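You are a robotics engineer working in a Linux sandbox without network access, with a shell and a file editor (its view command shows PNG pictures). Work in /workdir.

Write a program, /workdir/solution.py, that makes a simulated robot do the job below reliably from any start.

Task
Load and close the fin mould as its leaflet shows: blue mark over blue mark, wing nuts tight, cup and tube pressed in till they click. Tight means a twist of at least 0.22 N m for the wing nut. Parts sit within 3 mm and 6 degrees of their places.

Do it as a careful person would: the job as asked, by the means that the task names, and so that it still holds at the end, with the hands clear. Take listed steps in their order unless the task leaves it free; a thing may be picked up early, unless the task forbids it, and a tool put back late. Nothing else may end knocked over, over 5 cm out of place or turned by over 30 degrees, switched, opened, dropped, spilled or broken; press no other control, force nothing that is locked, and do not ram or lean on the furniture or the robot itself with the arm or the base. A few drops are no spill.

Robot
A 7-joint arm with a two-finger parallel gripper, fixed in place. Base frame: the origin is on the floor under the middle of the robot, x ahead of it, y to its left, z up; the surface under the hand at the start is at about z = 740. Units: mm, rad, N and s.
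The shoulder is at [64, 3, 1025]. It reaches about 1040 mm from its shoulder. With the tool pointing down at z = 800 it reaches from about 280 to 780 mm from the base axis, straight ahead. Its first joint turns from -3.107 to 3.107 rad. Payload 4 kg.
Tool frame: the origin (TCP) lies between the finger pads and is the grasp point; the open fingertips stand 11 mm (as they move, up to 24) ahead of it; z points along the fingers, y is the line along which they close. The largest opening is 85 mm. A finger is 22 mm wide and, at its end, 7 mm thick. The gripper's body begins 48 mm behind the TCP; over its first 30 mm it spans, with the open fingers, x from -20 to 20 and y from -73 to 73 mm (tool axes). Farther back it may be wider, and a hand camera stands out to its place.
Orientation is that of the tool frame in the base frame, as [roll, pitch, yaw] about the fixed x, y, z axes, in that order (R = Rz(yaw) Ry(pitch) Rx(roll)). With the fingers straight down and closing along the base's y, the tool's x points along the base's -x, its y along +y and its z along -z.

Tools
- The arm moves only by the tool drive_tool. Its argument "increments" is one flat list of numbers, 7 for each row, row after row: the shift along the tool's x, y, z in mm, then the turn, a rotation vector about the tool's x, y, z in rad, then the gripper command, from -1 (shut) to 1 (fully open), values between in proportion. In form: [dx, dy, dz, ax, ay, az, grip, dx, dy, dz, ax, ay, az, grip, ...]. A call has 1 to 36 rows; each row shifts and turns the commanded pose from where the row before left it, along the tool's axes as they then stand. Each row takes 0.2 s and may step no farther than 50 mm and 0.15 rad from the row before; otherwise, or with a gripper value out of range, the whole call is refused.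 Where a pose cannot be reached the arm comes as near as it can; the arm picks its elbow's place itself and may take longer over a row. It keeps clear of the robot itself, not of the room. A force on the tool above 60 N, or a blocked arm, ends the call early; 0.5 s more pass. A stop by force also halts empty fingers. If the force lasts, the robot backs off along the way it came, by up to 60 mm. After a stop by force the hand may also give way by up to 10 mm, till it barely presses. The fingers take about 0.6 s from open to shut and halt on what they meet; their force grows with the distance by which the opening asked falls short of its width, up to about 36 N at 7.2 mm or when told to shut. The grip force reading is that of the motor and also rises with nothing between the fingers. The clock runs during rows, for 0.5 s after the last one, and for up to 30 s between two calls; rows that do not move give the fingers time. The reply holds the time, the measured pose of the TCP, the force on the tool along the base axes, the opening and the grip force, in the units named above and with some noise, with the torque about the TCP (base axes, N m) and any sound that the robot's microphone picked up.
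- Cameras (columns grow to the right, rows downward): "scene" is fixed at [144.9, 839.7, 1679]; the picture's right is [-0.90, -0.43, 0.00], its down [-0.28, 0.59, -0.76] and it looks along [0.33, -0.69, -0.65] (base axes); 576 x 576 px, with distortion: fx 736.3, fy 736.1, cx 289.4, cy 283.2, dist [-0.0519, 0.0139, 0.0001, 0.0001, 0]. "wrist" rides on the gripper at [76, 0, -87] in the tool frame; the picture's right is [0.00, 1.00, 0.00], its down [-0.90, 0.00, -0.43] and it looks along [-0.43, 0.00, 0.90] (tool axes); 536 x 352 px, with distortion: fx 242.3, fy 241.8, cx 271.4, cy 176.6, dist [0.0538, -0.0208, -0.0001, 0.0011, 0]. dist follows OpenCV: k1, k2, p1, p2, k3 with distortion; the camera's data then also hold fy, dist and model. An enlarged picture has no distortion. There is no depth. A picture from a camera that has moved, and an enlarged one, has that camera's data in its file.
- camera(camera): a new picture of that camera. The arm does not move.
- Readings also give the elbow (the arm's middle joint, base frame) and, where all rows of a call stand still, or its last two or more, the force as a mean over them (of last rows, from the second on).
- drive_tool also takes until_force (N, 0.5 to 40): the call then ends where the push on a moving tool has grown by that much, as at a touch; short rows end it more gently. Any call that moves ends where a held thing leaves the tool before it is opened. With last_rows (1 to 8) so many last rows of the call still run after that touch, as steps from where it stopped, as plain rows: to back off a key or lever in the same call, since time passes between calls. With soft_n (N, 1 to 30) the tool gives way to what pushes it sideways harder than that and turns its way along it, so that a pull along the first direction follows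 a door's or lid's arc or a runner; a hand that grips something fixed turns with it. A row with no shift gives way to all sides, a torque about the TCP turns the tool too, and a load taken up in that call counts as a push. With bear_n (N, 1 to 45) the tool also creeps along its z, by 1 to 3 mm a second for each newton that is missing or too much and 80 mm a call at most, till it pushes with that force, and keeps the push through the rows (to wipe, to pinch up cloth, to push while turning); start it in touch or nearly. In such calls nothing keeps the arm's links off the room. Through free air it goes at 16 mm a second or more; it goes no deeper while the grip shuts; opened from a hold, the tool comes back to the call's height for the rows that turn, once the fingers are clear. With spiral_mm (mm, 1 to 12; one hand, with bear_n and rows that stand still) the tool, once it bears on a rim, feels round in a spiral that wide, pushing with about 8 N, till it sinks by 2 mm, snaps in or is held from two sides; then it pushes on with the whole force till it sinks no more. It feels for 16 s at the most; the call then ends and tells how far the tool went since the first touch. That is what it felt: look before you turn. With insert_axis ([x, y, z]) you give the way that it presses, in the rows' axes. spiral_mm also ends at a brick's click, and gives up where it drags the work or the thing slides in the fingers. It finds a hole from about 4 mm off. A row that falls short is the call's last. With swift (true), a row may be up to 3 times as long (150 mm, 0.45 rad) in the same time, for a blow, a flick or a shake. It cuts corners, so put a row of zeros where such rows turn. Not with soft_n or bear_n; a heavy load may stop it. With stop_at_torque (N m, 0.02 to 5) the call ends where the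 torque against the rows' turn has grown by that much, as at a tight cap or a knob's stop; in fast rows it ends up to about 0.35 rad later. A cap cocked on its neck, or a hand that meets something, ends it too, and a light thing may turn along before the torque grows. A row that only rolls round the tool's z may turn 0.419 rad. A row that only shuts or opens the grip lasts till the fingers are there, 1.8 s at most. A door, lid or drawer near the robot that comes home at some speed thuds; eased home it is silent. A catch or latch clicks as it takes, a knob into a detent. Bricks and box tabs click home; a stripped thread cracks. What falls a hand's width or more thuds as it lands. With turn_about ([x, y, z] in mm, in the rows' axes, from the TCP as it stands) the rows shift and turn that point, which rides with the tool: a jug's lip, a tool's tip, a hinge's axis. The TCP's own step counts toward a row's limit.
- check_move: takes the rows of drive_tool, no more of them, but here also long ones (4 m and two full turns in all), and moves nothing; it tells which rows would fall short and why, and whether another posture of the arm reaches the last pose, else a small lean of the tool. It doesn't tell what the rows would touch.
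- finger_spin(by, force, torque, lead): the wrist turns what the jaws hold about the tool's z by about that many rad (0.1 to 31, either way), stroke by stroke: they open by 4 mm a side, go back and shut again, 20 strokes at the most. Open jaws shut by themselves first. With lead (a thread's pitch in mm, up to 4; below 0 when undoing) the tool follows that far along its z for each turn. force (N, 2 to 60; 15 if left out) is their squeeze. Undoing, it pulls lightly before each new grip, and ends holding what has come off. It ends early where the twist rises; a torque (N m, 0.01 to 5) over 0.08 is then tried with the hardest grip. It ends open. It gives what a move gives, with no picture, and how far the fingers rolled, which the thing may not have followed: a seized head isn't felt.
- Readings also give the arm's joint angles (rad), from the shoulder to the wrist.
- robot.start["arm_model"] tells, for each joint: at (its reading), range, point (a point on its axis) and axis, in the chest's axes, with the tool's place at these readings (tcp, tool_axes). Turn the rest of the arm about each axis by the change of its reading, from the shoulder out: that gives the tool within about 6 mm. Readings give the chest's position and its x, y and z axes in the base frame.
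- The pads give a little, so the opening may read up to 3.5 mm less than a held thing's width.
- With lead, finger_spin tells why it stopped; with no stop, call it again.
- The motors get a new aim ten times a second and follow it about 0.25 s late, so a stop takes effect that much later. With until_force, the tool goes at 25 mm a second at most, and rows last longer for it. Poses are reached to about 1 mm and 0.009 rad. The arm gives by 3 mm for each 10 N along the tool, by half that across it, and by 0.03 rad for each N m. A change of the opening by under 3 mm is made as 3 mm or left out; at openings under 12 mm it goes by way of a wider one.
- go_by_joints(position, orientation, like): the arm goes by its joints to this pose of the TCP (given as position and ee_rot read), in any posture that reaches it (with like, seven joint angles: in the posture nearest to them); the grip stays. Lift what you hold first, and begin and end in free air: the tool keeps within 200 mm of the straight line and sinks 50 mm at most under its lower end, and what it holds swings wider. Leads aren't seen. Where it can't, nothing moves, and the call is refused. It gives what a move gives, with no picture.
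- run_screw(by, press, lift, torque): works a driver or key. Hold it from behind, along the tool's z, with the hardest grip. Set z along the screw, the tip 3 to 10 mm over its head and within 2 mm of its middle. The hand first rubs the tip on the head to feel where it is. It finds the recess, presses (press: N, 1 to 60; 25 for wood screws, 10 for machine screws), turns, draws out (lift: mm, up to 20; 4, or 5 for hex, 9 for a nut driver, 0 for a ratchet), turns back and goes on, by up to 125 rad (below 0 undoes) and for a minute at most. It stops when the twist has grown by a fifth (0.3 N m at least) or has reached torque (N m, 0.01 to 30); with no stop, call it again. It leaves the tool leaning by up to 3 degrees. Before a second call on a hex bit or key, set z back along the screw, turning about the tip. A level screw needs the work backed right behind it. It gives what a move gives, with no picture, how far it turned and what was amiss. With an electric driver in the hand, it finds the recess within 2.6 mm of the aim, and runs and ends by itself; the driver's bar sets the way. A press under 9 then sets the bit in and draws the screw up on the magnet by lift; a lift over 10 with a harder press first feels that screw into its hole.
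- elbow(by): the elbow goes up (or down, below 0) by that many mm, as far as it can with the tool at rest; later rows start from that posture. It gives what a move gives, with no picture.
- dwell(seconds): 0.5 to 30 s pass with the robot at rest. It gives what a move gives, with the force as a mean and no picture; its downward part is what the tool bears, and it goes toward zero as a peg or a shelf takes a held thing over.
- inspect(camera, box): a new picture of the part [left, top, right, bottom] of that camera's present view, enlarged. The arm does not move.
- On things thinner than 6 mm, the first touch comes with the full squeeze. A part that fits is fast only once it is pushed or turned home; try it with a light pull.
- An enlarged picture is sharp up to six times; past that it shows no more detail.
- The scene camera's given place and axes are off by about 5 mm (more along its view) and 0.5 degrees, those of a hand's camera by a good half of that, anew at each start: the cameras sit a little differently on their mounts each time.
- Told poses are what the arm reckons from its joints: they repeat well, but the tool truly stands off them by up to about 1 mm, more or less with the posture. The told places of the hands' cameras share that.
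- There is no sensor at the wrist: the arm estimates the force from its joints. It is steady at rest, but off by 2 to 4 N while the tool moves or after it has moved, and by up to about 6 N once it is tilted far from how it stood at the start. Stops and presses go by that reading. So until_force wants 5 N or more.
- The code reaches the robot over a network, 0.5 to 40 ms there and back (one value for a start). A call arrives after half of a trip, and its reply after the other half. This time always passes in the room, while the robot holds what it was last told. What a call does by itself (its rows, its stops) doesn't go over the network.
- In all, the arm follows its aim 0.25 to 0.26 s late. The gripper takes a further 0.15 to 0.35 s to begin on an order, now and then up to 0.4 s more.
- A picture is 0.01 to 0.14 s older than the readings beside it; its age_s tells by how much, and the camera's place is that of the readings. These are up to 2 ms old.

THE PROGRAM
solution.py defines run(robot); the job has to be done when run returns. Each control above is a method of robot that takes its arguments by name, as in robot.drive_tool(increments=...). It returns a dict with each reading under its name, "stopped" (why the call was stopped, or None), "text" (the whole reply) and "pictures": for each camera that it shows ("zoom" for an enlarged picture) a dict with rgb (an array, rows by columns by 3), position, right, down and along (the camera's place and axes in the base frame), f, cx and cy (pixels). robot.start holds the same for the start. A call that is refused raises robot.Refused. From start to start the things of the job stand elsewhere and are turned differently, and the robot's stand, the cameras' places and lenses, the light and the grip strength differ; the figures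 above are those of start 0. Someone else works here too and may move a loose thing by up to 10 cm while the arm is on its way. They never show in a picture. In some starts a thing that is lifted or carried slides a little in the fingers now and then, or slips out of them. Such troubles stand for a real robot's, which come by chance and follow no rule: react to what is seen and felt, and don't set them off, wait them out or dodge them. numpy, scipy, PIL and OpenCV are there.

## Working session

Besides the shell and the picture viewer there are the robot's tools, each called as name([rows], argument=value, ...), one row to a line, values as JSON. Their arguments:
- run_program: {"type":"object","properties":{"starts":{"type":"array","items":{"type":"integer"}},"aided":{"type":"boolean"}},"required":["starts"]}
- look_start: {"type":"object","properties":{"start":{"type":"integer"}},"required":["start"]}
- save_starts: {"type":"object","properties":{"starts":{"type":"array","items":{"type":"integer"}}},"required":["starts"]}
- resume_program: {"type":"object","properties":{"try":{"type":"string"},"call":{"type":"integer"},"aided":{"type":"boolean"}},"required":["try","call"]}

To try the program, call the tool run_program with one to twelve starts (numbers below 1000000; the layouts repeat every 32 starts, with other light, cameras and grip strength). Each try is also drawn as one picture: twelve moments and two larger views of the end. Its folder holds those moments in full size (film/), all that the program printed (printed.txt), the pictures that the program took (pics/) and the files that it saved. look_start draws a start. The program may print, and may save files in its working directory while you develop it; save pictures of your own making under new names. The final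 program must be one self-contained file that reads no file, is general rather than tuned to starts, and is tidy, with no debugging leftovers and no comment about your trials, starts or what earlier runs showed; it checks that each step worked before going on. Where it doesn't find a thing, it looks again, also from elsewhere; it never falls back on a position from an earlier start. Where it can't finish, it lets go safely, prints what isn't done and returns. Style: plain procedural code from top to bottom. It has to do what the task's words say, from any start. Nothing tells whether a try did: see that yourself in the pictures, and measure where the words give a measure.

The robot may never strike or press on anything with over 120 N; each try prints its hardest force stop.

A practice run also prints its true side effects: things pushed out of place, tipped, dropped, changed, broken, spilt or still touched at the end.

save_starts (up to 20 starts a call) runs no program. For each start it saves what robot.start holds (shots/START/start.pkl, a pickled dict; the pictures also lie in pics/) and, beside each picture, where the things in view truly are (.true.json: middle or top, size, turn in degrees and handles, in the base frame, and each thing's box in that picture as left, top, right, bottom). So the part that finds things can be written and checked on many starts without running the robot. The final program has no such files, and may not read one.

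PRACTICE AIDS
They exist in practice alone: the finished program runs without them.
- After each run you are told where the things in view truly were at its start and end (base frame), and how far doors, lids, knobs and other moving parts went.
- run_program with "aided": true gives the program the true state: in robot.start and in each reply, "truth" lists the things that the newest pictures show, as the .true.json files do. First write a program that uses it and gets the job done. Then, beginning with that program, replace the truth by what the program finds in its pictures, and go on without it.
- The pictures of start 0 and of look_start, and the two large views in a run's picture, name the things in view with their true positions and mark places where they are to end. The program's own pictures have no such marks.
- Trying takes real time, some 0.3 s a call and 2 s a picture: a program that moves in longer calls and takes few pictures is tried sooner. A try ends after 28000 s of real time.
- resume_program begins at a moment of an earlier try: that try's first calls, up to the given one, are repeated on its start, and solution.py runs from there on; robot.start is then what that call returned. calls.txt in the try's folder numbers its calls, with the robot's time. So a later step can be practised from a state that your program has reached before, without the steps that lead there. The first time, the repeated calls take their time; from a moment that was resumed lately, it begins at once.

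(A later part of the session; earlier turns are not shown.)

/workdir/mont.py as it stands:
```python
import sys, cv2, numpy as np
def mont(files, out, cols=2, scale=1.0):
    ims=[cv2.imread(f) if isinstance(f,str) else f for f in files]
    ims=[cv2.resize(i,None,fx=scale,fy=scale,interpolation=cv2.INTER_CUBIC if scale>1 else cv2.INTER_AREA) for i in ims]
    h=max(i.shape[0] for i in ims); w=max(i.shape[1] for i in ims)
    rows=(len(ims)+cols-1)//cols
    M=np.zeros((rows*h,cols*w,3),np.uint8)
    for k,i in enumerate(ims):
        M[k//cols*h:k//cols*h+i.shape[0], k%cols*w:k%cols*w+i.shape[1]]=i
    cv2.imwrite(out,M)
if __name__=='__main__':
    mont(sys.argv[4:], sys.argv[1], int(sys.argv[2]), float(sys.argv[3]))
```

run_program(starts=[0,1,2,4,6,9,14,18])

```text
start 0: the program ran to its end; ended at 859 s after 627 calls; force stops 0; side effects: none; picture: runs/014_start0/film.png
truly, at the start (base frame, mm): fin mould middle [557.0, 45.0, 770.0], turned -9.0 degrees; steel dowel middle [747.0, 23.0, 758.0], turned -100.0 degrees; steel dowel middle [532.0, -172.0, 758.0], turned 136.0 degrees; brass bush middle [731.0, -106.0, 749.0], turned 168.0 degrees; brass bush middle [785.0, -183.0, 749.0], turned -48.0 degrees; green fin core middle [494.0, -294.0, 749.0], turned 116.0 degrees; mould top middle [606.0, 224.0, 764.0], turned 6.0 degrees; wing nut middle [792.0, -377.0, 751.0], turned 68.0 degrees; wing nut middle [627.0, -280.0, 751.0], turned 11.0 degrees; red pouring cup middle [636.0, -188.0, 755.0], turned 77.0 degrees; white vent tube middle [705.0, -298.0, 775.0], turned -90.0 degrees
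truly, at the end (base frame, mm): fin mould middle [556.0, 44.0, 770.0], turned -9.0 degrees; steel dowel middle [651.0, 66.0, 776.0], turned -119.0 degrees; steel dowel middle [473.0, 93.0, 776.0], turned 164.0 degrees; mould top middle [557.0, 44.0, 798.0], turned -8.0 degrees; wing nut middle [648.0, 22.0, 803.0], turned 82.0 degrees; wing nut middle [462.0, 50.0, 803.0], turned 95.0 degrees; red pouring cup middle [506.0, 43.0, 804.0], turned 63.0 degrees; white vent tube middle [610.0, 49.0, 809.0], turned -77.0 degrees; fin mould leaflet middle [956.0, -87.0, 873.0], turned -95.0 degrees; drilled block middle [705.0, -280.0, 749.0], turned -90.0 degrees
truly, parts that move: brown mailer left inner wall turns from 90 (shut) to 0 (open) degrees: 0 at the start, 0 to 0 on the way, 0 at the end; brown mailer left wall top turns from 90 (shut) to 0 (open) degrees: 0 at the start, 0 to 0 on the way, 0 at the end; brown mailer left outer wall turns from 90 (shut) to 0 (open) degrees: -0 at the start, -0 to -0 on the way, -0 at the end
176 At the core: the core slipped out of the fingers
776 At the cup: the arm fell short of a pose
859 The mould is loaded and closed.

start 1: the program ran to its end; ended at 872 s after 769 calls; force stops 0; side effects: none; picture: runs/014_start1/film.png
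truly, at the start (base frame, mm): fin mould middle [640.0, 109.0, 770.0], turned 161.0 degrees; steel dowel middle [509.0, -38.0, 758.0], turned -146.0 degrees; steel dowel middle [428.0, 28.0, 758.0], turned -132.0 degrees; brass bush middle [434.0, -22.0, 749.0], turned -84.0 degrees; brass bush middle [460.0, 22.0, 749.0], turned 2.0 degrees; green fin core middle [427.0, -190.0, 749.0], turned -147.0 degrees; mould top middle [617.0, 407.0, 764.0], turned -123.0 degrees; wing nut middle [562.0, -167.0, 751.0], turned -154.0 degrees; wing nut middle [586.0, -85.0, 751.0], turned -89.0 degrees; red pouring cup middle [654.0, -306.0, 755.0], turned 0.0 degrees; white vent tube middle [708.0, -177.0, 775.0], turned -117.0 degrees
truly, at the end (base frame, mm): fin mould middle [640.0, 109.0, 770.0], turned 160.0 degrees; steel dowel middle [712.0, 45.0, 776.0], turned -137.0 degrees; brass bush middle [689.0, 106.0, 774.0], turned 74.0 degrees; green fin core middle [640.0, 110.0, 774.0], turned 160.0 degrees; mould top middle [640.0, 110.0, 798.0], turned 160.0 degrees; wing nut middle [731.0, 84.0, 803.0], turned -112.0 degrees; wing nut middle [586.0, -85.0, 751.0], turned -89.0 degrees; red pouring cup middle [654.0, -306.0, 755.0], turned 0.0 degrees; white vent tube middle [708.0, -177.0, 775.0], turned -117.0 degrees; fin mould leaflet middle [926.0, 58.0, 873.0], turned -97.0 degrees; drilled block middle [716.0, -161.0, 749.0], turned -117.0 degrees
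truly, parts that move: brown mailer left inner wall turns from 90 (shut) to 0 (open) degrees: 0 at the start, 0 to 0 on the way, 0 at the end; brown mailer left wall top turns from 90 (shut) to 0 (open) degrees: 0 at the start, 0 to 0 on the way, 0 at the end; brown mailer left outer wall turns from 90 (shut) to 0 (open) degrees: -0 at the start, -0 to -0 on the way, -0 at the end
184 At the top: the top slipped out of the fingers
458 At the nut: the nut does not go home
539 At the nut: the nut does not go home
621 At the nut: the nut does not go home
706 At the nut: the nut does not go home
787 At the nut: the nut does not go home
870 At the nut: the nut does not go home
872 Not done: nut, nut, cup, tube

start 2: the program ran to its end; ended at 353 s after 349 calls; force stops 0; side effects: none; picture: runs/014_start2/film.png
truly, at the start (base frame, mm): fin mould middle [571.0, 60.0, 770.0], turned -180.0 degrees; steel dowel middle [761.0, -273.0, 758.0], turned 166.0 degrees; steel dowel middle [728.0, -41.0, 758.0], turned 112.0 degrees; brass bush middle [543.0, -222.0, 749.0], turned -87.0 degrees; brass bush middle [744.0, 25.0, 749.0], turned -168.0 degrees; green fin core middle [494.0, -119.0, 749.0], turned 148.0 degrees; mould top middle [586.0, 351.0, 764.0], turned -75.0 degrees; wing nut middle [639.0, -157.0, 751.0], turned -109.0 degrees; wing nut middle [493.0, -233.0, 751.0], turned -49.0 degrees; red pouring cup middle [758.0, -228.0, 755.0], turned 100.0 degrees; white vent tube middle [704.0, -192.0, 775.0], turned -91.0 degrees
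truly, at the end (base frame, mm): fin mould middle [571.0, 60.0, 770.0], turned -180.0 degrees; steel dowel middle [712.0, -129.0, 776.0], turned 160.0 degrees; steel dowel middle [661.0, 25.0, 776.0], turned 118.0 degrees; brass bush middle [543.0, -222.0, 749.0], turned -87.0 degrees; brass bush middle [744.0, 25.0, 749.0], turned -168.0 degrees; green fin core middle [494.0, -119.0, 749.0], turned 148.0 degrees; mould top middle [586.0, 351.0, 764.0], turned -75.0 degrees; wing nut middle [640.0, -227.0, 751.0], turned -144.0 degrees; wing nut middle [493.0, -233.0, 751.0], turned -49.0 degrees; red pouring cup middle [758.0, -228.0, 755.0], turned 100.0 degrees; white vent tube middle [704.0, -192.0, 775.0], turned -91.0 degrees; brown mailer left inner wall middle [530.0, -496.0, 741.0], turned to 0.0 degrees (shut 90.0, open 0.0); brown mailer left wall top middle [530.0, -530.0, 741.0], turned to 0.0 degrees (shut 90.0, open 0.0); zinc anode middle [515.0, -380.0, 748.0], turned -10.0 degrees; brown mailer left outer wall middle [530.0, -565.0, 741.0], turned to -0.0 degrees (shut 90.0, open 0.0); black cleat middle [635.0, -380.0, 748.0], turned 5.0 degrees
truly, parts that move: brown mailer left inner wall turns from 90 (shut) to 0 (open) degrees: 0 at the start, 0 to 0 on the way, 0 at the end; brown mailer left wall top turns from 90 (shut) to 0 (open) degrees: 0 at the start, 0 to 0 on the way, 0 at the end; brown mailer left outer wall turns from 90 (shut) to 0 (open) degrees: -0 at the start, -0 to -0 on the way, -0 at the end; brown mailer left back ear turns from 90 (shut) to 0 (open) degrees: 0 at the start, 0 to 0 on the way, 0 at the end; brown mailer left lid wing turns from 90 (shut) to 0 (open) degrees: 0 at the start, 0 to 0 on the way, 0 at the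 end
59 At the dowel: the dowel slipped out of the fingers
133 At the dowel: the dowel is not where it was
179 At the dowel: the dowel is not where it was
218 At the dowel: the dowel is not where it was
271 At the dowel: the dowel is not where it was
311 At the dowel: the dowel is not where it was
352 At the dowel: the dowel is not where it was
353 Not done: dowel, bush, bush, core, top, nut, nut, cup, tube

start 4: the program ran to its end; ended at 963 s after 725 calls; force stops 0; side effects: none; picture: runs/014_start4/film.png
truly, at the start (base frame, mm): fin mould middle [473.0, 95.0, 770.0], turned 101.0 degrees; steel dowel middle [620.0, 238.0, 758.0], turned 83.0 degrees; steel dowel middle [521.0, -141.0, 758.0], turned 174.0 degrees; brass bush middle [629.0, 144.0, 749.0], turned -111.0 degrees; brass bush middle [466.0, -65.0, 749.0], turned 64.0 degrees; green fin core middle [456.0, -245.0, 749.0], turned -15.0 degrees; mould top middle [556.0, 408.0, 764.0], turned -78.0 degrees; wing nut middle [579.0, -216.0, 751.0], turned -158.0 degrees; wing nut middle [632.0, 92.0, 751.0], turned -146.0 degrees; red pouring cup middle [636.0, -5.0, 755.0], turned 102.0 degrees; white vent tube middle [655.0, -148.0, 775.0], turned -90.0 degrees; drilled block middle [655.0, -130.0, 749.0], turned -90.0 degrees; zinc anode middle [465.0, -330.0, 748.0], turned -10.0 degrees; black cleat middle [585.0, -330.0, 748.0], turned 5.0 degrees
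truly, at the end (base frame, mm): fin mould middle [471.0, 95.0, 770.0], turned 101.0 degrees; steel dowel middle [417.0, 176.0, 776.0], turned 84.0 degrees; steel dowel middle [453.0, 0.0, 776.0], turned -119.0 degrees; green fin core middle [471.0, 96.0, 774.0], turned 102.0 degrees; mould top middle [470.0, 95.0, 798.0], turned 101.0 degrees; wing nut middle [497.0, 5.0, 803.0], turned -96.0 degrees; wing nut middle [460.0, 189.0, 803.0], turned -65.0 degrees; red pouring cup middle [488.0, 47.0, 804.0], turned -171.0 degrees; white vent tube middle [449.0, 116.0, 798.0], turned 1.0 degrees; drilled block middle [654.0, -130.0, 749.0], turned -90.0 degrees; fin mould leaflet middle [843.0, -2.0, 873.0], turned -104.0 degrees
truly, parts that move: brown mailer left inner wall turns from 90 (shut) to 0 (open) degrees: 0 at the start, 0 to 0 on the way, 0 at the end; brown mailer left wall top turns from 90 (shut) to 0 (open) degrees: 0 at the start, 0 to 0 on the way, 0 at the end; brown mailer left outer wall turns from 90 (shut) to 0 (open) degrees: -0 at the start, -0 to -0 on the way, -0 at the end; brown mailer left back ear turns from 90 (shut) to 0 (open) degrees: 0 at the start, 0 to 0 on the way, 0 at the end
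694 At the tube: the tube is not in its seat
747 At the tube: no tube is to be seen
800 At the tube: no tube is to be seen
855 At the tube: no tube is to be seen
907 At the tube: no tube is to be seen
962 At the tube: no tube is to be seen
963 Not done: tube

start 6: the program ran to its end; ended at 672 s after 617 calls; force stops 0; side effects: none; picture: runs/014_start6/film.png
truly, at the start (base frame, mm): fin mould middle [553.0, 96.0, 770.0], turned -16.0 degrees; steel dowel middle [647.0, -151.0, 758.0], turned 140.0 degrees; steel dowel middle [545.0, -86.0, 758.0], turned -110.0 degrees; brass bush middle [501.0, -327.0, 749.0], turned 176.0 degrees; brass bush middle [491.0, -361.0, 749.0], turned 107.0 degrees; green fin core middle [495.0, -207.0, 749.0], turned -133.0 degrees; mould top middle [516.0, 346.0, 764.0], turned -168.0 degrees; wing nut middle [800.0, -19.0, 751.0], turned 2.0 degrees; wing nut middle [629.0, -337.0, 751.0], turned 87.0 degrees; red pouring cup middle [759.0, -337.0, 755.0], turned 101.0 degrees; white vent tube middle [740.0, -223.0, 775.0], turned -83.0 degrees
truly, at the end (base frame, mm): fin mould middle [553.0, 96.0, 770.0], turned -16.0 degrees; steel dowel middle [476.0, 155.0, 776.0], turned 165.0 degrees; mould top middle [553.0, 96.0, 798.0], turned -16.0 degrees; wing nut middle [800.0, -19.0, 751.0], turned 2.0 degrees; wing nut middle [630.0, -342.0, 751.0], turned 86.0 degrees; red pouring cup middle [759.0, -337.0, 755.0], turned 101.0 degrees; white vent tube middle [740.0, -223.0, 775.0], turned -83.0 degrees; black cleat middle [635.0, -430.0, 748.0], turned 5.0 degrees; zinc anode middle [515.0, -430.0, 748.0], turned -10.0 degrees; drilled block middle [738.0, -205.0, 749.0], turned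 -83.0 degrees; brown mailer left inner wall middle [530.0, -546.0, 741.0], turned to 0.0 degrees (shut 90.0, open 0.0); brown mailer left wall top middle [530.0, -580.0, 741.0], turned to 0.0 degrees (shut 90.0, open 0.0); brown mailer left back ear middle [614.0, -626.0, 741.0], turned to 0.0 degrees (shut 90.0, open 0.0); brown mailer left outer wall middle [530.0, -615.0, 741.0], turned to -0.0 degrees (shut 90.0, open 0.0); brown mailer left lid wing middle [700.0, -635.0, 741.0], turned to 0.0 degrees (shut 90.0, open 0.0); brown mailer left front ear middle [446.0, -626.0, 741.0], turned to -0.0 degrees (shut 90.0, open 0.0)
truly, parts that move: brown mailer left inner wall turns from 90 (shut) to 0 (open) degrees: 0 at the start, 0 to 0 on the way, 0 at the end; brown mailer left wall top turns from 90 (shut) to 0 (open) degrees: 0 at the start, 0 to 0 on the way, 0 at the end; brown mailer left outer wall turns from 90 (shut) to 0 (open) degrees: -0 at the start, -0 to -0 on the way, -0 at the end; brown mailer left back ear turns from 90 (shut) to 0 (open) degrees: 0 at the start, 0 to 0 on the way, 0 at the end; brown mailer left lid wing turns from 90 (shut) to 0 (open) degrees: 0 at the start, 0 to 0 on the way, 0 at the end; brown mailer left front ear turns from 90 (shut) to 0 (open) degrees: -0 at the start, -0 to -0 on the way, -0 at the end
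110 At the dowel: the dowel is not in its seat
341 At the nut: the nut has turned in the fingers
406 At the nut: the mould is not where it was
465 At the nut: the mould is not where it was
523 At the nut: the mould is not where it was
578 At the nut: the nut is not seen in the fingers
656 At the nut: the mould is not where it was
672 Not done: nut, nut, cup, tube

start 9: the program ran to its end; ended at 318 s after 345 calls; force stops 0; side effects: none; picture: runs/014_start9/film.png
truly, at the start (base frame, mm): fin mould middle [607.0, 53.0, 770.0], turned -177.0 degrees; steel dowel middle [460.0, -263.0, 758.0], turned -45.0 degrees; steel dowel middle [503.0, -204.0, 758.0], turned 157.0 degrees; brass bush middle [444.0, -137.0, 749.0], turned 144.0 degrees; brass bush middle [568.0, -121.0, 749.0], turned -90.0 degrees; green fin core middle [407.0, -369.0, 749.0], turned 121.0 degrees; mould top middle [448.0, 249.0, 764.0], turned 22.0 degrees; wing nut middle [512.0, -349.0, 751.0], turned -82.0 degrees; wing nut middle [584.0, -199.0, 751.0], turned 72.0 degrees; red pouring cup middle [720.0, -144.0, 755.0], turned -97.0 degrees; white vent tube middle [611.0, -361.0, 775.0], turned -72.0 degrees; drilled block middle [605.0, -344.0, 749.0], turned -72.0 degrees
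truly, at the end (base frame, mm): fin mould middle [607.0, 53.0, 770.0], turned -177.0 degrees; steel dowel middle [507.0, 21.0, 779.0], turned -125.0 degrees; brass bush middle [444.0, -137.0, 749.0], turned 144.0 degrees; brass bush middle [568.0, -121.0, 749.0], turned -90.0 degrees; green fin core middle [407.0, -369.0, 749.0], turned 121.0 degrees; mould top middle [448.0, 249.0, 764.0], turned 22.0 degrees; wing nut middle [512.0, -349.0, 751.0], turned -82.0 degrees; wing nut middle [584.0, -199.0, 751.0], turned 72.0 degrees; red pouring cup middle [720.0, -144.0, 755.0], turned -97.0 degrees; white vent tube middle [611.0, -361.0, 775.0], turned -72.0 degrees; drilled block middle [605.0, -344.0, 749.0], turned -72.0 degrees; black cleat middle [585.0, -480.0, 748.0], turned 5.0 degrees; zinc anode middle [465.0, -480.0, 748.0], turned -10.0 degrees; brown mailer left inner wall middle [480.0, -596.0, 741.0], turned to 0.0 degrees (shut 90.0, open 0.0); brown mailer left lid wing middle [650.0, -685.0, 741.0], turned to 0.0 degrees (shut 90.0, open 0.0)
truly, parts that move: brown mailer left inner wall turns from 90 (shut) to 0 (open) degrees: 0 at the start, 0 to 0 on the way, 0 at the end; brown mailer left lid wing turns from 90 (shut) to 0 (open) degrees: 0 at the start, 0 to 0 on the way, 0 at the end
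108 At the dowel: the dowel is not in its seat
151 At the dowel: the dowel is not where it was
190 At the dowel: the dowel is not where it was
232 At the dowel: the dowel is not where it was
276 At the dowel: the dowel is not where it was
316 At the dowel: the dowel is not where it was
318 Not done: dowel, bush, bush, core, top, nut, nut, cup, tube

start 14: the program ran to its end; ended at 751 s after 519 calls; force stops 0; side effects: none; picture: runs/014_start14/film.png
truly, at the start (base frame, mm): fin mould middle [534.0, 74.0, 770.0], turned -108.0 degrees; steel dowel middle [403.0, -298.0, 758.0], turned 23.0 degrees; steel dowel middle [559.0, -114.0, 758.0], turned 121.0 degrees; brass bush middle [345.0, -136.0, 749.0], turned 95.0 degrees; brass bush middle [459.0, -305.0, 749.0], turned -129.0 degrees; green fin core middle [339.0, -39.0, 749.0], turned 102.0 degrees; mould top middle [477.0, 358.0, 764.0], turned 52.0 degrees; wing nut middle [496.0, -209.0, 751.0], turned 1.0 degrees; wing nut middle [459.0, -101.0, 751.0], turned -153.0 degrees; red pouring cup middle [579.0, -294.0, 759.0], turned -32.0 degrees; white vent tube middle [605.0, -198.0, 775.0], turned -90.0 degrees; drilled block middle [605.0, -180.0, 749.0], turned -90.0 degrees; zinc anode middle [415.0, -380.0, 748.0], turned -10.0 degrees; black cleat middle [535.0, -380.0, 748.0], turned 5.0 degrees; fin mould leaflet middle [804.0, 54.0, 873.0], turned -77.0 degrees
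truly, at the end (base frame, mm): fin mould middle [534.0, 74.0, 770.0], turned -108.0 degrees; steel dowel middle [540.0, -22.0, 776.0], turned 115.0 degrees; brass bush middle [536.0, 124.0, 774.0], turned -141.0 degrees; mould top middle [534.0, 75.0, 798.0], turned -109.0 degrees; wing nut middle [556.0, 166.0, 803.0], turned 104.0 degrees; wing nut middle [497.0, -12.0, 803.0], turned -88.0 degrees; red pouring cup middle [542.0, 125.0, 804.0], turned -14.0 degrees; white vent tube middle [530.0, 21.0, 809.0], turned -37.0 degrees; fin mould leaflet middle [804.0, 54.0, 873.0], turned -77.0 degrees; drilled block middle [605.0, -179.0, 749.0], turned -90.0 degrees
truly, parts that move: brown mailer left inner wall turns from 90 (shut) to 0 (open) degrees: 0 at the start, 0 to 0 on the way, 0 at the end; brown mailer left wall top turns from 90 (shut) to 0 (open) degrees: 0 at the start, 0 to 0 on the way, 0 at the end; brown mailer left back ear turns from 90 (shut) to 0 (open) degrees: 0 at the start, 0 to 0 on the way, 0 at the end
752 The mould is loaded and closed.

start 18: the program ran to its end; ended at 1022 s after 725 calls; force stops 0; side effects: none; picture: runs/014_start18/film.png
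truly, at the start (base frame, mm): fin mould middle [680.0, 15.0, 770.0], turned -30.0 degrees; steel dowel middle [642.0, -207.0, 758.0], turned -1.0 degrees; steel dowel middle [404.0, -180.0, 758.0], turned -161.0 degrees; brass bush middle [517.0, -166.0, 749.0], turned -170.0 degrees; brass bush middle [637.0, -354.0, 749.0], turned 152.0 degrees; green fin core middle [495.0, -319.0, 749.0], turned -6.0 degrees; mould top middle [564.0, 352.0, 764.0], turned 27.0 degrees; wing nut middle [525.0, -231.0, 751.0], turned -169.0 degrees; wing nut middle [820.0, -166.0, 751.0], turned -82.0 degrees; red pouring cup middle [745.0, -164.0, 755.0], turned 180.0 degrees; white vent tube middle [705.0, -248.0, 775.0], turned -90.0 degrees; drilled block middle [705.0, -230.0, 749.0], turned -90.0 degrees
truly, at the end (base frame, mm): fin mould middle [679.0, 13.0, 770.0], turned -32.0 degrees; steel dowel middle [774.0, -5.0, 776.0], turned 1.0 degrees; steel dowel middle [622.0, 92.0, 776.0], turned -134.0 degrees; mould top middle [679.0, 13.0, 798.0], turned -33.0 degrees; wing nut middle [595.0, 57.0, 803.0], turned -93.0 degrees; wing nut middle [754.0, -44.0, 803.0], turned -84.0 degrees; red pouring cup middle [633.0, 34.0, 804.0], turned 61.0 degrees; white vent tube middle [730.0, -4.0, 809.0], turned -42.0 degrees; fin mould leaflet middle [968.0, -76.0, 873.0], turned -90.0 degrees; drilled block middle [705.0, -230.0, 749.0], turned -90.0 degrees
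truly, parts that move: brown mailer left inner wall turns from 90 (shut) to 0 (open) degrees: 0 at the start, 0 to 0 on the way, 0 at the end; brown mailer left wall top turns from 90 (shut) to 0 (open) degrees: 0 at the start, 0 to 0 on the way, 0 at the end; brown mailer left outer wall turns from 90 (shut) to 0 (open) degrees: -0 at the start, -0 to -0 on the way, -0 at the end
441 At the nut: the nut is not seen in the fingers
585 At the nut: the nut does not go in
1022 The mould is loaded and closed.
```

```bash
cd /workdir; cat > tr.sh <<'EOF'
#!/bin/bash
# tr.sh run t0 t1 [file] [width]
awk -v a=$2 -v b=$3 '$1>=a && $1<=b' /workdir/runs/$1/${4:-trace}.txt | cut -c1-${5:-200}
EOF
chmod +x tr.sh; ./tr.sh 014_start2 40 180 trace 260; echo; ./tr.sh 014_start9 40 152 trace 260
```

```text
  47.8   recheck(dowel[761.8,-272.8,740.0 h-52 t0.0],..,6) -> None q0.52 n54 #3
  50.7   lower(31.85,7,5) -> False [758.2,-268.2,785.4 h-51 t14.9] F[0.6, 0.0, -0.6] Tz0.11 w24.1 q[ 0.7  1.1 -0.4]
  55.4   measure_load() -> None [-7.35 -0.5  45.31] z[ 0.26  0.   -0.97] x[ 0.97 -0.01  0.26] w10.1 q0.48 n36 #4
  55.4 take(dowel[761.8,-272.8,740.0 h53 t0.0],way(c0.43 w10 o24 pick[759.0,-269.2,786.0 h-52 t15.0] place[659.0,29.4,804.0 h-60 t15.0]),..) -> None [758.6,-269.1,785.7 h-52 t14.8] F[-0.1, -0.3, -0.5] Tz0.0 w10.1 q[ 0.7  1.1 -0.4]
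  59.1 !! stopped in row 16: the held thing left the tool; the commanded pose is now the measured one [689.2,-65.9,816.2 h-58 t14.9] F[0.5, -1.1, 1.2] Tz0.29 w0.0 q[ 0.8  0.9 -0.6]
  59.1 >> At the dowel: the dowel slipped out of the fingers
  85.7   fit_mould(..) -> True [571.1,61.1,740.0 h-180 t0.0] q0.00 n0 #5
  85.7 survey() -> None top[586.7,352.0,740.0 h-76 t0.0] core[534.4,-143.5,740.0 h148 t0.0] cup[737.4,-230.9,757.7 h107 t89.8] tube[704.3,-191.2,750.0 h-18 t0.0] nut[493.3,-232.2,740.0 h-49 t0.0] nut[640.8,-226.8,740.0 h35 t0.0] bush[543.2,-222.0,739.6 h86 t0.
  85.7 plan_move(dowel[728.0,-40.7,740.0 h-65 t0.0],..,False,3.20) -> way(c0.10 w10 o24 pick[728.0,-40.7,781.6 h40 t0.0] place[661.3,25.5,799.6 h45 t0.0]) 
 111.0   recheck(dowel[728.0,-40.7,740.0 h40 t0.0],..,6) -> None q0.61 n65 #6
 114.1   lower(36.75,7,5) -> False [727.6,-41.0,781.8 h40 t0.1] F[0.6, -0.1, 1.3] Tz0.15 w24.8 q[0.1 1.2 0.8]
 115.4   measure_load() -> None [-0.13 -0.22 42.01] z[ 0. -0. -1.] x[1. 0. 0.] w10.1 q0.65 n41 #7
 115.4 take(dowel[728.0,-40.7,740.0 h-65 t0.0],way(c0.10 w10 o24 pick[728.0,-40.7,781.6 h40 t0.0] place[661.3,25.5,799.6 h45 t0.0]),..) -> None [727.6,-41.0,782.0 h40 t0.1] F[0.7, -0.2, 1.4] Tz0.15 w10.1 q[0.1 1.2 0.8]
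 118.4 measure_load() -> None [-0.07  0.08 42.01] z[ 0. -0. -1.] x[1. 0. 0.] w10.1 q0.64 n41 #8
 118.4 fit_mould(..) -> True [571.4,61.1,740.0 h-180 t0.0] q0.76 n233 #9
 123.2   lower(19.99,6) -> False [661.1,25.4,799.8 h45 t0.1] F[0.2, -0.6, 2.6] Tz0.18 w10.1 q[0.1 1.  0.8]
 123.2 sink(dowel,False) -> True left -0.2
 127.1   fit_mould(..) -> True [571.1,61.4,740.0 h-180 t0.0] q0.73 n279 #10
 127.1 find_in_seat(dowel) -> [661.2,25.6,758.4 h-180 t0.1] dz 0.4 q0.73 n43 #11
 127.1 >> The dowel is in place.
 133.1   recheck FAILED q0.03 n70 #12
 133.1 >> At the dowel: the dowel is not where it was
 153.7   fit_mould(..) -> True [571.2,61.1,740.0 h-180 t0.0] q0.00 n0 #13
 153.7 survey() -> None top[586.5,352.0,740.0 h-75 t0.0] core[534.2,-143.4,740.0 h148 t0.0] cup[737.8,-231.2,756.6 h-66 t89.4] tube[704.2,-191.2,750.0 h-20 t0.0] nut[493.1,-232.3,740.0 h131 t0.0] nut[640.6,-226.8,740.0 h36 t0.0] bush[543.0,-222.0,739.6 h84 t0.
 179.3   recheck FAILED q-0.01 n70 #14
 179.3 >> At the dowel: the dowel is not where it was

  40.1     fit_mould(..,..,..) -> True [605.1,52.4,740.0 h-177 t0.0] q0.86 n274 #1
  40.1     fit_mould(..) -> True [605.1,52.4,740.0 h-177 t0.0] q0.85 n274 #2
  40.1   calibrate(..) -> None [ 3.04 -1.45 -3.31] [-0.1  -0.03 -0.1 ] 0.9981
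  40.1 survey() -> None top[446.6,249.1,740.0 h22 t0.0] core[430.5,-410.0,740.0 h121 t0.0] cup[738.8,-146.2,754.7 h-135 t89.4] tube[609.2,-361.1,750.0 h6 t0.0] nut[582.6,-198.8,740.0 h72 t0.0] nut[510.7,-348.9,740.0 h97 t0.0] bush[566.8,-121.5,739.6 h-82 t0.0]
  40.1 plan_move(dowel[458.3,-263.0,740.0 h68 t0.0],..,False,3.20) -> way(c0.13 w10 o24 pick[458.3,-263.0,781.6 h-112 t0.0] place[696.6,20.4,799.6 h-87 t0.0]) 
  51.3   recheck(dowel[458.3,-263.0,740.0 h-112 t0.0],..,6) -> None q0.58 n65 #3
  55.3   lower(37.25,7,5) -> False [458.0,-262.9,780.9 h-112 t0.1] F[-0.6, -0.7, 0.2] Tz0.07 w24.1 q[ 0.8  0.8 -0.7]
  60.0   measure_load() -> None [ 0.08  0.45 42.41] z[-0.01 -0.   -1.  ] x[ 1.    0.   -0.01] w9.9 q0.33 n43 #4
  60.0 take(dowel[458.3,-263.0,740.0 h68 t0.0],way(c0.13 w10 o24 pick[458.3,-263.0,781.6 h-112 t0.0] place[696.6,20.4,799.6 h-87 t0.0]),..) -> None [458.4,-262.9,782.4 h-112 t0.3] F[0.7, -0.2, 0.0] Tz0.15 w9.9 q[ 0.8  0.9 -0.7]
  65.7 measure_load() -> None [-2.37  0.81 45.56] z[-0.03  0.   -1.  ] x[ 1.    0.   -0.03] w9.9 q0.69 n46 #5
  65.7 fit_mould(..) -> True [605.3,53.1,740.0 h-178 t0.0] q0.72 n155 #6
  67.6 measure_load() -> None [-2.24  1.04 45.57] z[-0.03  0.   -1.  ] x[ 1.    0.   -0.03] w9.9 q0.64 n45 #7
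  67.6 fit_mould(..) -> True [605.1,53.3,740.0 h-178 t0.0] q0.74 n156 #8
  73.3   lower(19.11,6) -> False [697.5,19.0,803.8 h-87 t1.7] F[1.3, 2.5, 1.1] Tz0.1 w9.9 q[ 0.7  1.2 -1.2]
  73.3 sink(dowel,False) -> True left 0.3
  77.2   fit_mould(..) -> True [604.8,53.2,740.0 h-177 t0.0] q0.75 n301 #9
  77.2 find_in_seat(dowel) -> [696.3,21.2,757.9 h-178 t0.3] dz -0.1 q0.73 n42 #10
  77.2 >> The dowel is in place.
  77.2 plan_move(dowel[502.1,-204.1,740.0 h33 t0.0],..,False,3.20) -> way(c0.10 w10 o24 pick[502.1,-204.1,781.6 h-72 t0.0] place[516.5,13.3,799.6 h-42 t0.0]) 
  82.0   recheck(dowel[502.1,-204.1,740.0 h-72 t0.0],..,6) -> None q0.67 n65 #11
  86.9   lower(37.05,7,5) -> False [501.5,-204.2,780.7 h-72 t0.1] F[1.5, 0.4, 1.0] Tz0.14 w24.5 q[ 0.6  0.8 -0.3]
  91.6   measure_load() -> None [-0.32  0.44 40.69] z[ 0.    0.01 -1.  ] x[1. 0. 0.] w9.9 q0.38 n41 #12
  91.6 take(dowel[502.1,-204.1,740.0 h33 t0.0],way(c0.10 w10 o24 pick[502.1,-204.1,781.6 h-72 t0.0] place[516.5,13.3,799.6 h-42 t0.0]),..) -> None [502.0,-204.2,780.7 h-72 t0.5] F[1.1, 0.5, -0.1] Tz0.24 w9.9 q[ 0.6  0.8 -0.3]
  95.6 measure_load() -> None [-5.03  0.64 47.92] z[-0.06  0.01 -1.  ] x[ 1.    0.   -0.06] w9.9 q0.56 n47 #13
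  95.6 fit_mould(..) -> True [605.1,52.4,740.0 h-177 t0.0] q0.72 n79 #14
  97.8 measure_load() -> None [-4.89  0.69 47.92] z[-0.06  0.01 -1.  ] x[ 1.    0.   -0.06] w9.9 q0.57 n47 #15
  97.8 fit_mould(..) -> True [605.1,52.4,740.0 h-178 t0.0] q0.71 n73 #16
 103.3   lower(19.26,6) -> True [523.3,7.7,815.0 h-42 t3.4] F[0.6, 0.2, 0.5] Tz0.24 w9.9 q[ 0.5  0.9 -0.3]
 104.6   lower(10.16,11) -> True [523.9,8.2,815.1 h-42 t3.4] F[0.6, -0.4, 0.2] Tz0.27 w9.9 q[ 0.5  0.9 -0.3]
 104.6 sink(dowel,False) -> True left 9.6
 108.4   fit_mould(..) -> True [605.1,52.2,740.0 h-178 t0.0] q0.73 n147 #17
 108.4 find_in_seat(dowel) -> None q0.30 n66 #18
 108.4 >> At the dowel: the dowel is not in its seat
 131.6   fit_mould(..) -> True [605.2,52.6,740.0 h-177 t0.0] q0.00 n0 #19
 131.6 survey() -> None top[446.5,249.2,740.0 h22 t0.0] core[430.7,-410.0,740.0 h121 t0.0] cup[738.6,-145.9,755.3 h-102 t89.9] tube[609.3,-361.2,750.0 h5 t0.0] nut[582.6,-198.7,740.0 h72 t0.0] nut[510.7,-349.0,740.0 h89 t0.0] bush[566.6,-121.3,739.6 h-85 t0.0]
 144.4   fit_mould(..) -> True [605.4,52.6,740.0 h-177 t0.0] q0.66 n167 #20
 144.4 find_in_seat(dowel) -> None q0.15 n56 #21
 150.8   recheck FAILED q0.28 n58 #22
 150.8 >> At the dowel: the dowel is not where it was
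```

```bash
cd /workdir && for r in 2 9; do grep survey runs/014_start$r/trace.txt | sed 's/top.*bush//' | cut -c1-250; done; cd runs; python3 ../mont.py ../v/a.png 4 0.75 014_start9/o004* 014_start9/o005* 014_start9/o012* 014_start9/o013* 014_start9/o018* 014_start9/o021* 014_start9/o022* 014_start2/o012* 014_start2/o014* 014_start2/o004* 014_start2/o007* 014_start2/o008*
```

```text
  37.1 survey() -> None [744.6,24.8,739.6 h-15 t0.0] dowel[727.9,-40.6,740.0 h-59 t0.0] dowel[761.8,-272.8,740.0 h53 t0.0] block[704.3,-170.8,740.0 h-90 t0.0] leaflet [832.4,-113.1,740.0 h-8 t0.0]
  85.7 survey() -> None [744.5,24.8,739.6 h-13 t0.0] dowel[728.0,-40.7,740.0 h-65 t0.0] block[704.5,-170.9,740.0 h-91 t0.0] dowel[576.2,-526.5,794.0 h-5 t79.9] leaflet [830.6,-125.5,740.0 h-9 t0.0]
 153.7 survey() -> None [744.7,25.0,739.6 h-14 t0.0] block[704.3,-170.9,740.0 h-91 t0.0] dowel[575.7,-525.6,794.1 h-6 t79.4] leaflet [832.4,-113.1,740.0 h-8 t0.0]
 199.5 survey() -> None [744.2,24.9,739.6 h-14 t0.0] block[704.5,-170.9,740.0 h-91 t0.0] dowel[579.5,-525.1,777.1 h2 t82.6] leaflet [830.6,-125.5,740.0 h-9 t0.0]
 240.1 survey() -> None [744.6,24.7,739.6 h-14 t0.0] block[704.5,-170.9,740.0 h-91 t0.0] dowel[581.1,-529.4,768.3 h2 t82.4] leaflet [830.6,-125.5,740.0 h-9 t0.0]
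 293.2 survey() -> None [744.8,24.8,739.6 h-13 t0.0] block[704.6,-170.8,740.0 h-91 t0.0] dowel[579.3,-525.1,776.9 h5 t81.9] leaflet [832.4,-113.1,740.0 h-8 t0.0]
 331.8 survey() -> None [744.4,24.8,739.6 h-14 t0.0] block[704.7,-171.0,740.0 h-91 t0.0] dowel[579.5,-525.1,776.9 h7 t81.9] leaflet [830.6,-125.5,740.0 h-9 t0.0]
  40.1 survey() -> None [442.6,-137.5,739.6 h-76 t0.0] dowel[502.1,-204.1,740.0 h33 t0.0] dowel[458.3,-263.0,740.0 h68 t0.0] block[602.8,-342.1,740.0 h-72 t0.0] leaflet [805.7,-60.5,740.0 h-4 t0.0]
 131.6 survey() -> None [442.4,-137.3,739.6 h-72 t0.0] block[602.8,-342.0,740.0 h-72 t0.0] dowel[649.5,-430.8,750.4 h155 t87.4] leaflet [809.7,-60.8,740.0 h-4 t0.0]
 173.1 survey() -> None [442.4,-137.6,739.6 h-53 t0.0] block[602.8,-342.1,740.0 h-72 t0.0] dowel[611.4,-445.9,747.9 h109 t89.9] leaflet [809.7,-60.8,740.0 h-4 t0.0]
 214.8 survey() -> None [442.3,-137.5,739.6 h70 t0.0] block[602.7,-342.1,740.0 h-72 t0.0] dowel[609.5,-440.9,754.7 h-135 t87.9] leaflet [809.7,-60.8,740.0 h-4 t0.0]
 255.8 survey() -> None [442.4,-137.4,739.6 h91 t0.0] block[602.9,-342.1,740.0 h-72 t0.0] dowel[655.9,-426.8,753.5 h113 t89.8] leaflet [809.7,-60.8,740.0 h-4 t0.0]
 297.8 survey() -> None [442.5,-137.3,739.6 h-44 t0.0] block[602.8,-341.9,740.0 h-72 t0.0] dowel[609.4,-440.8,754.7 h-139 t87.6] leaflet [810.5,-48.7,740.0 h-3 t0.0]
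```

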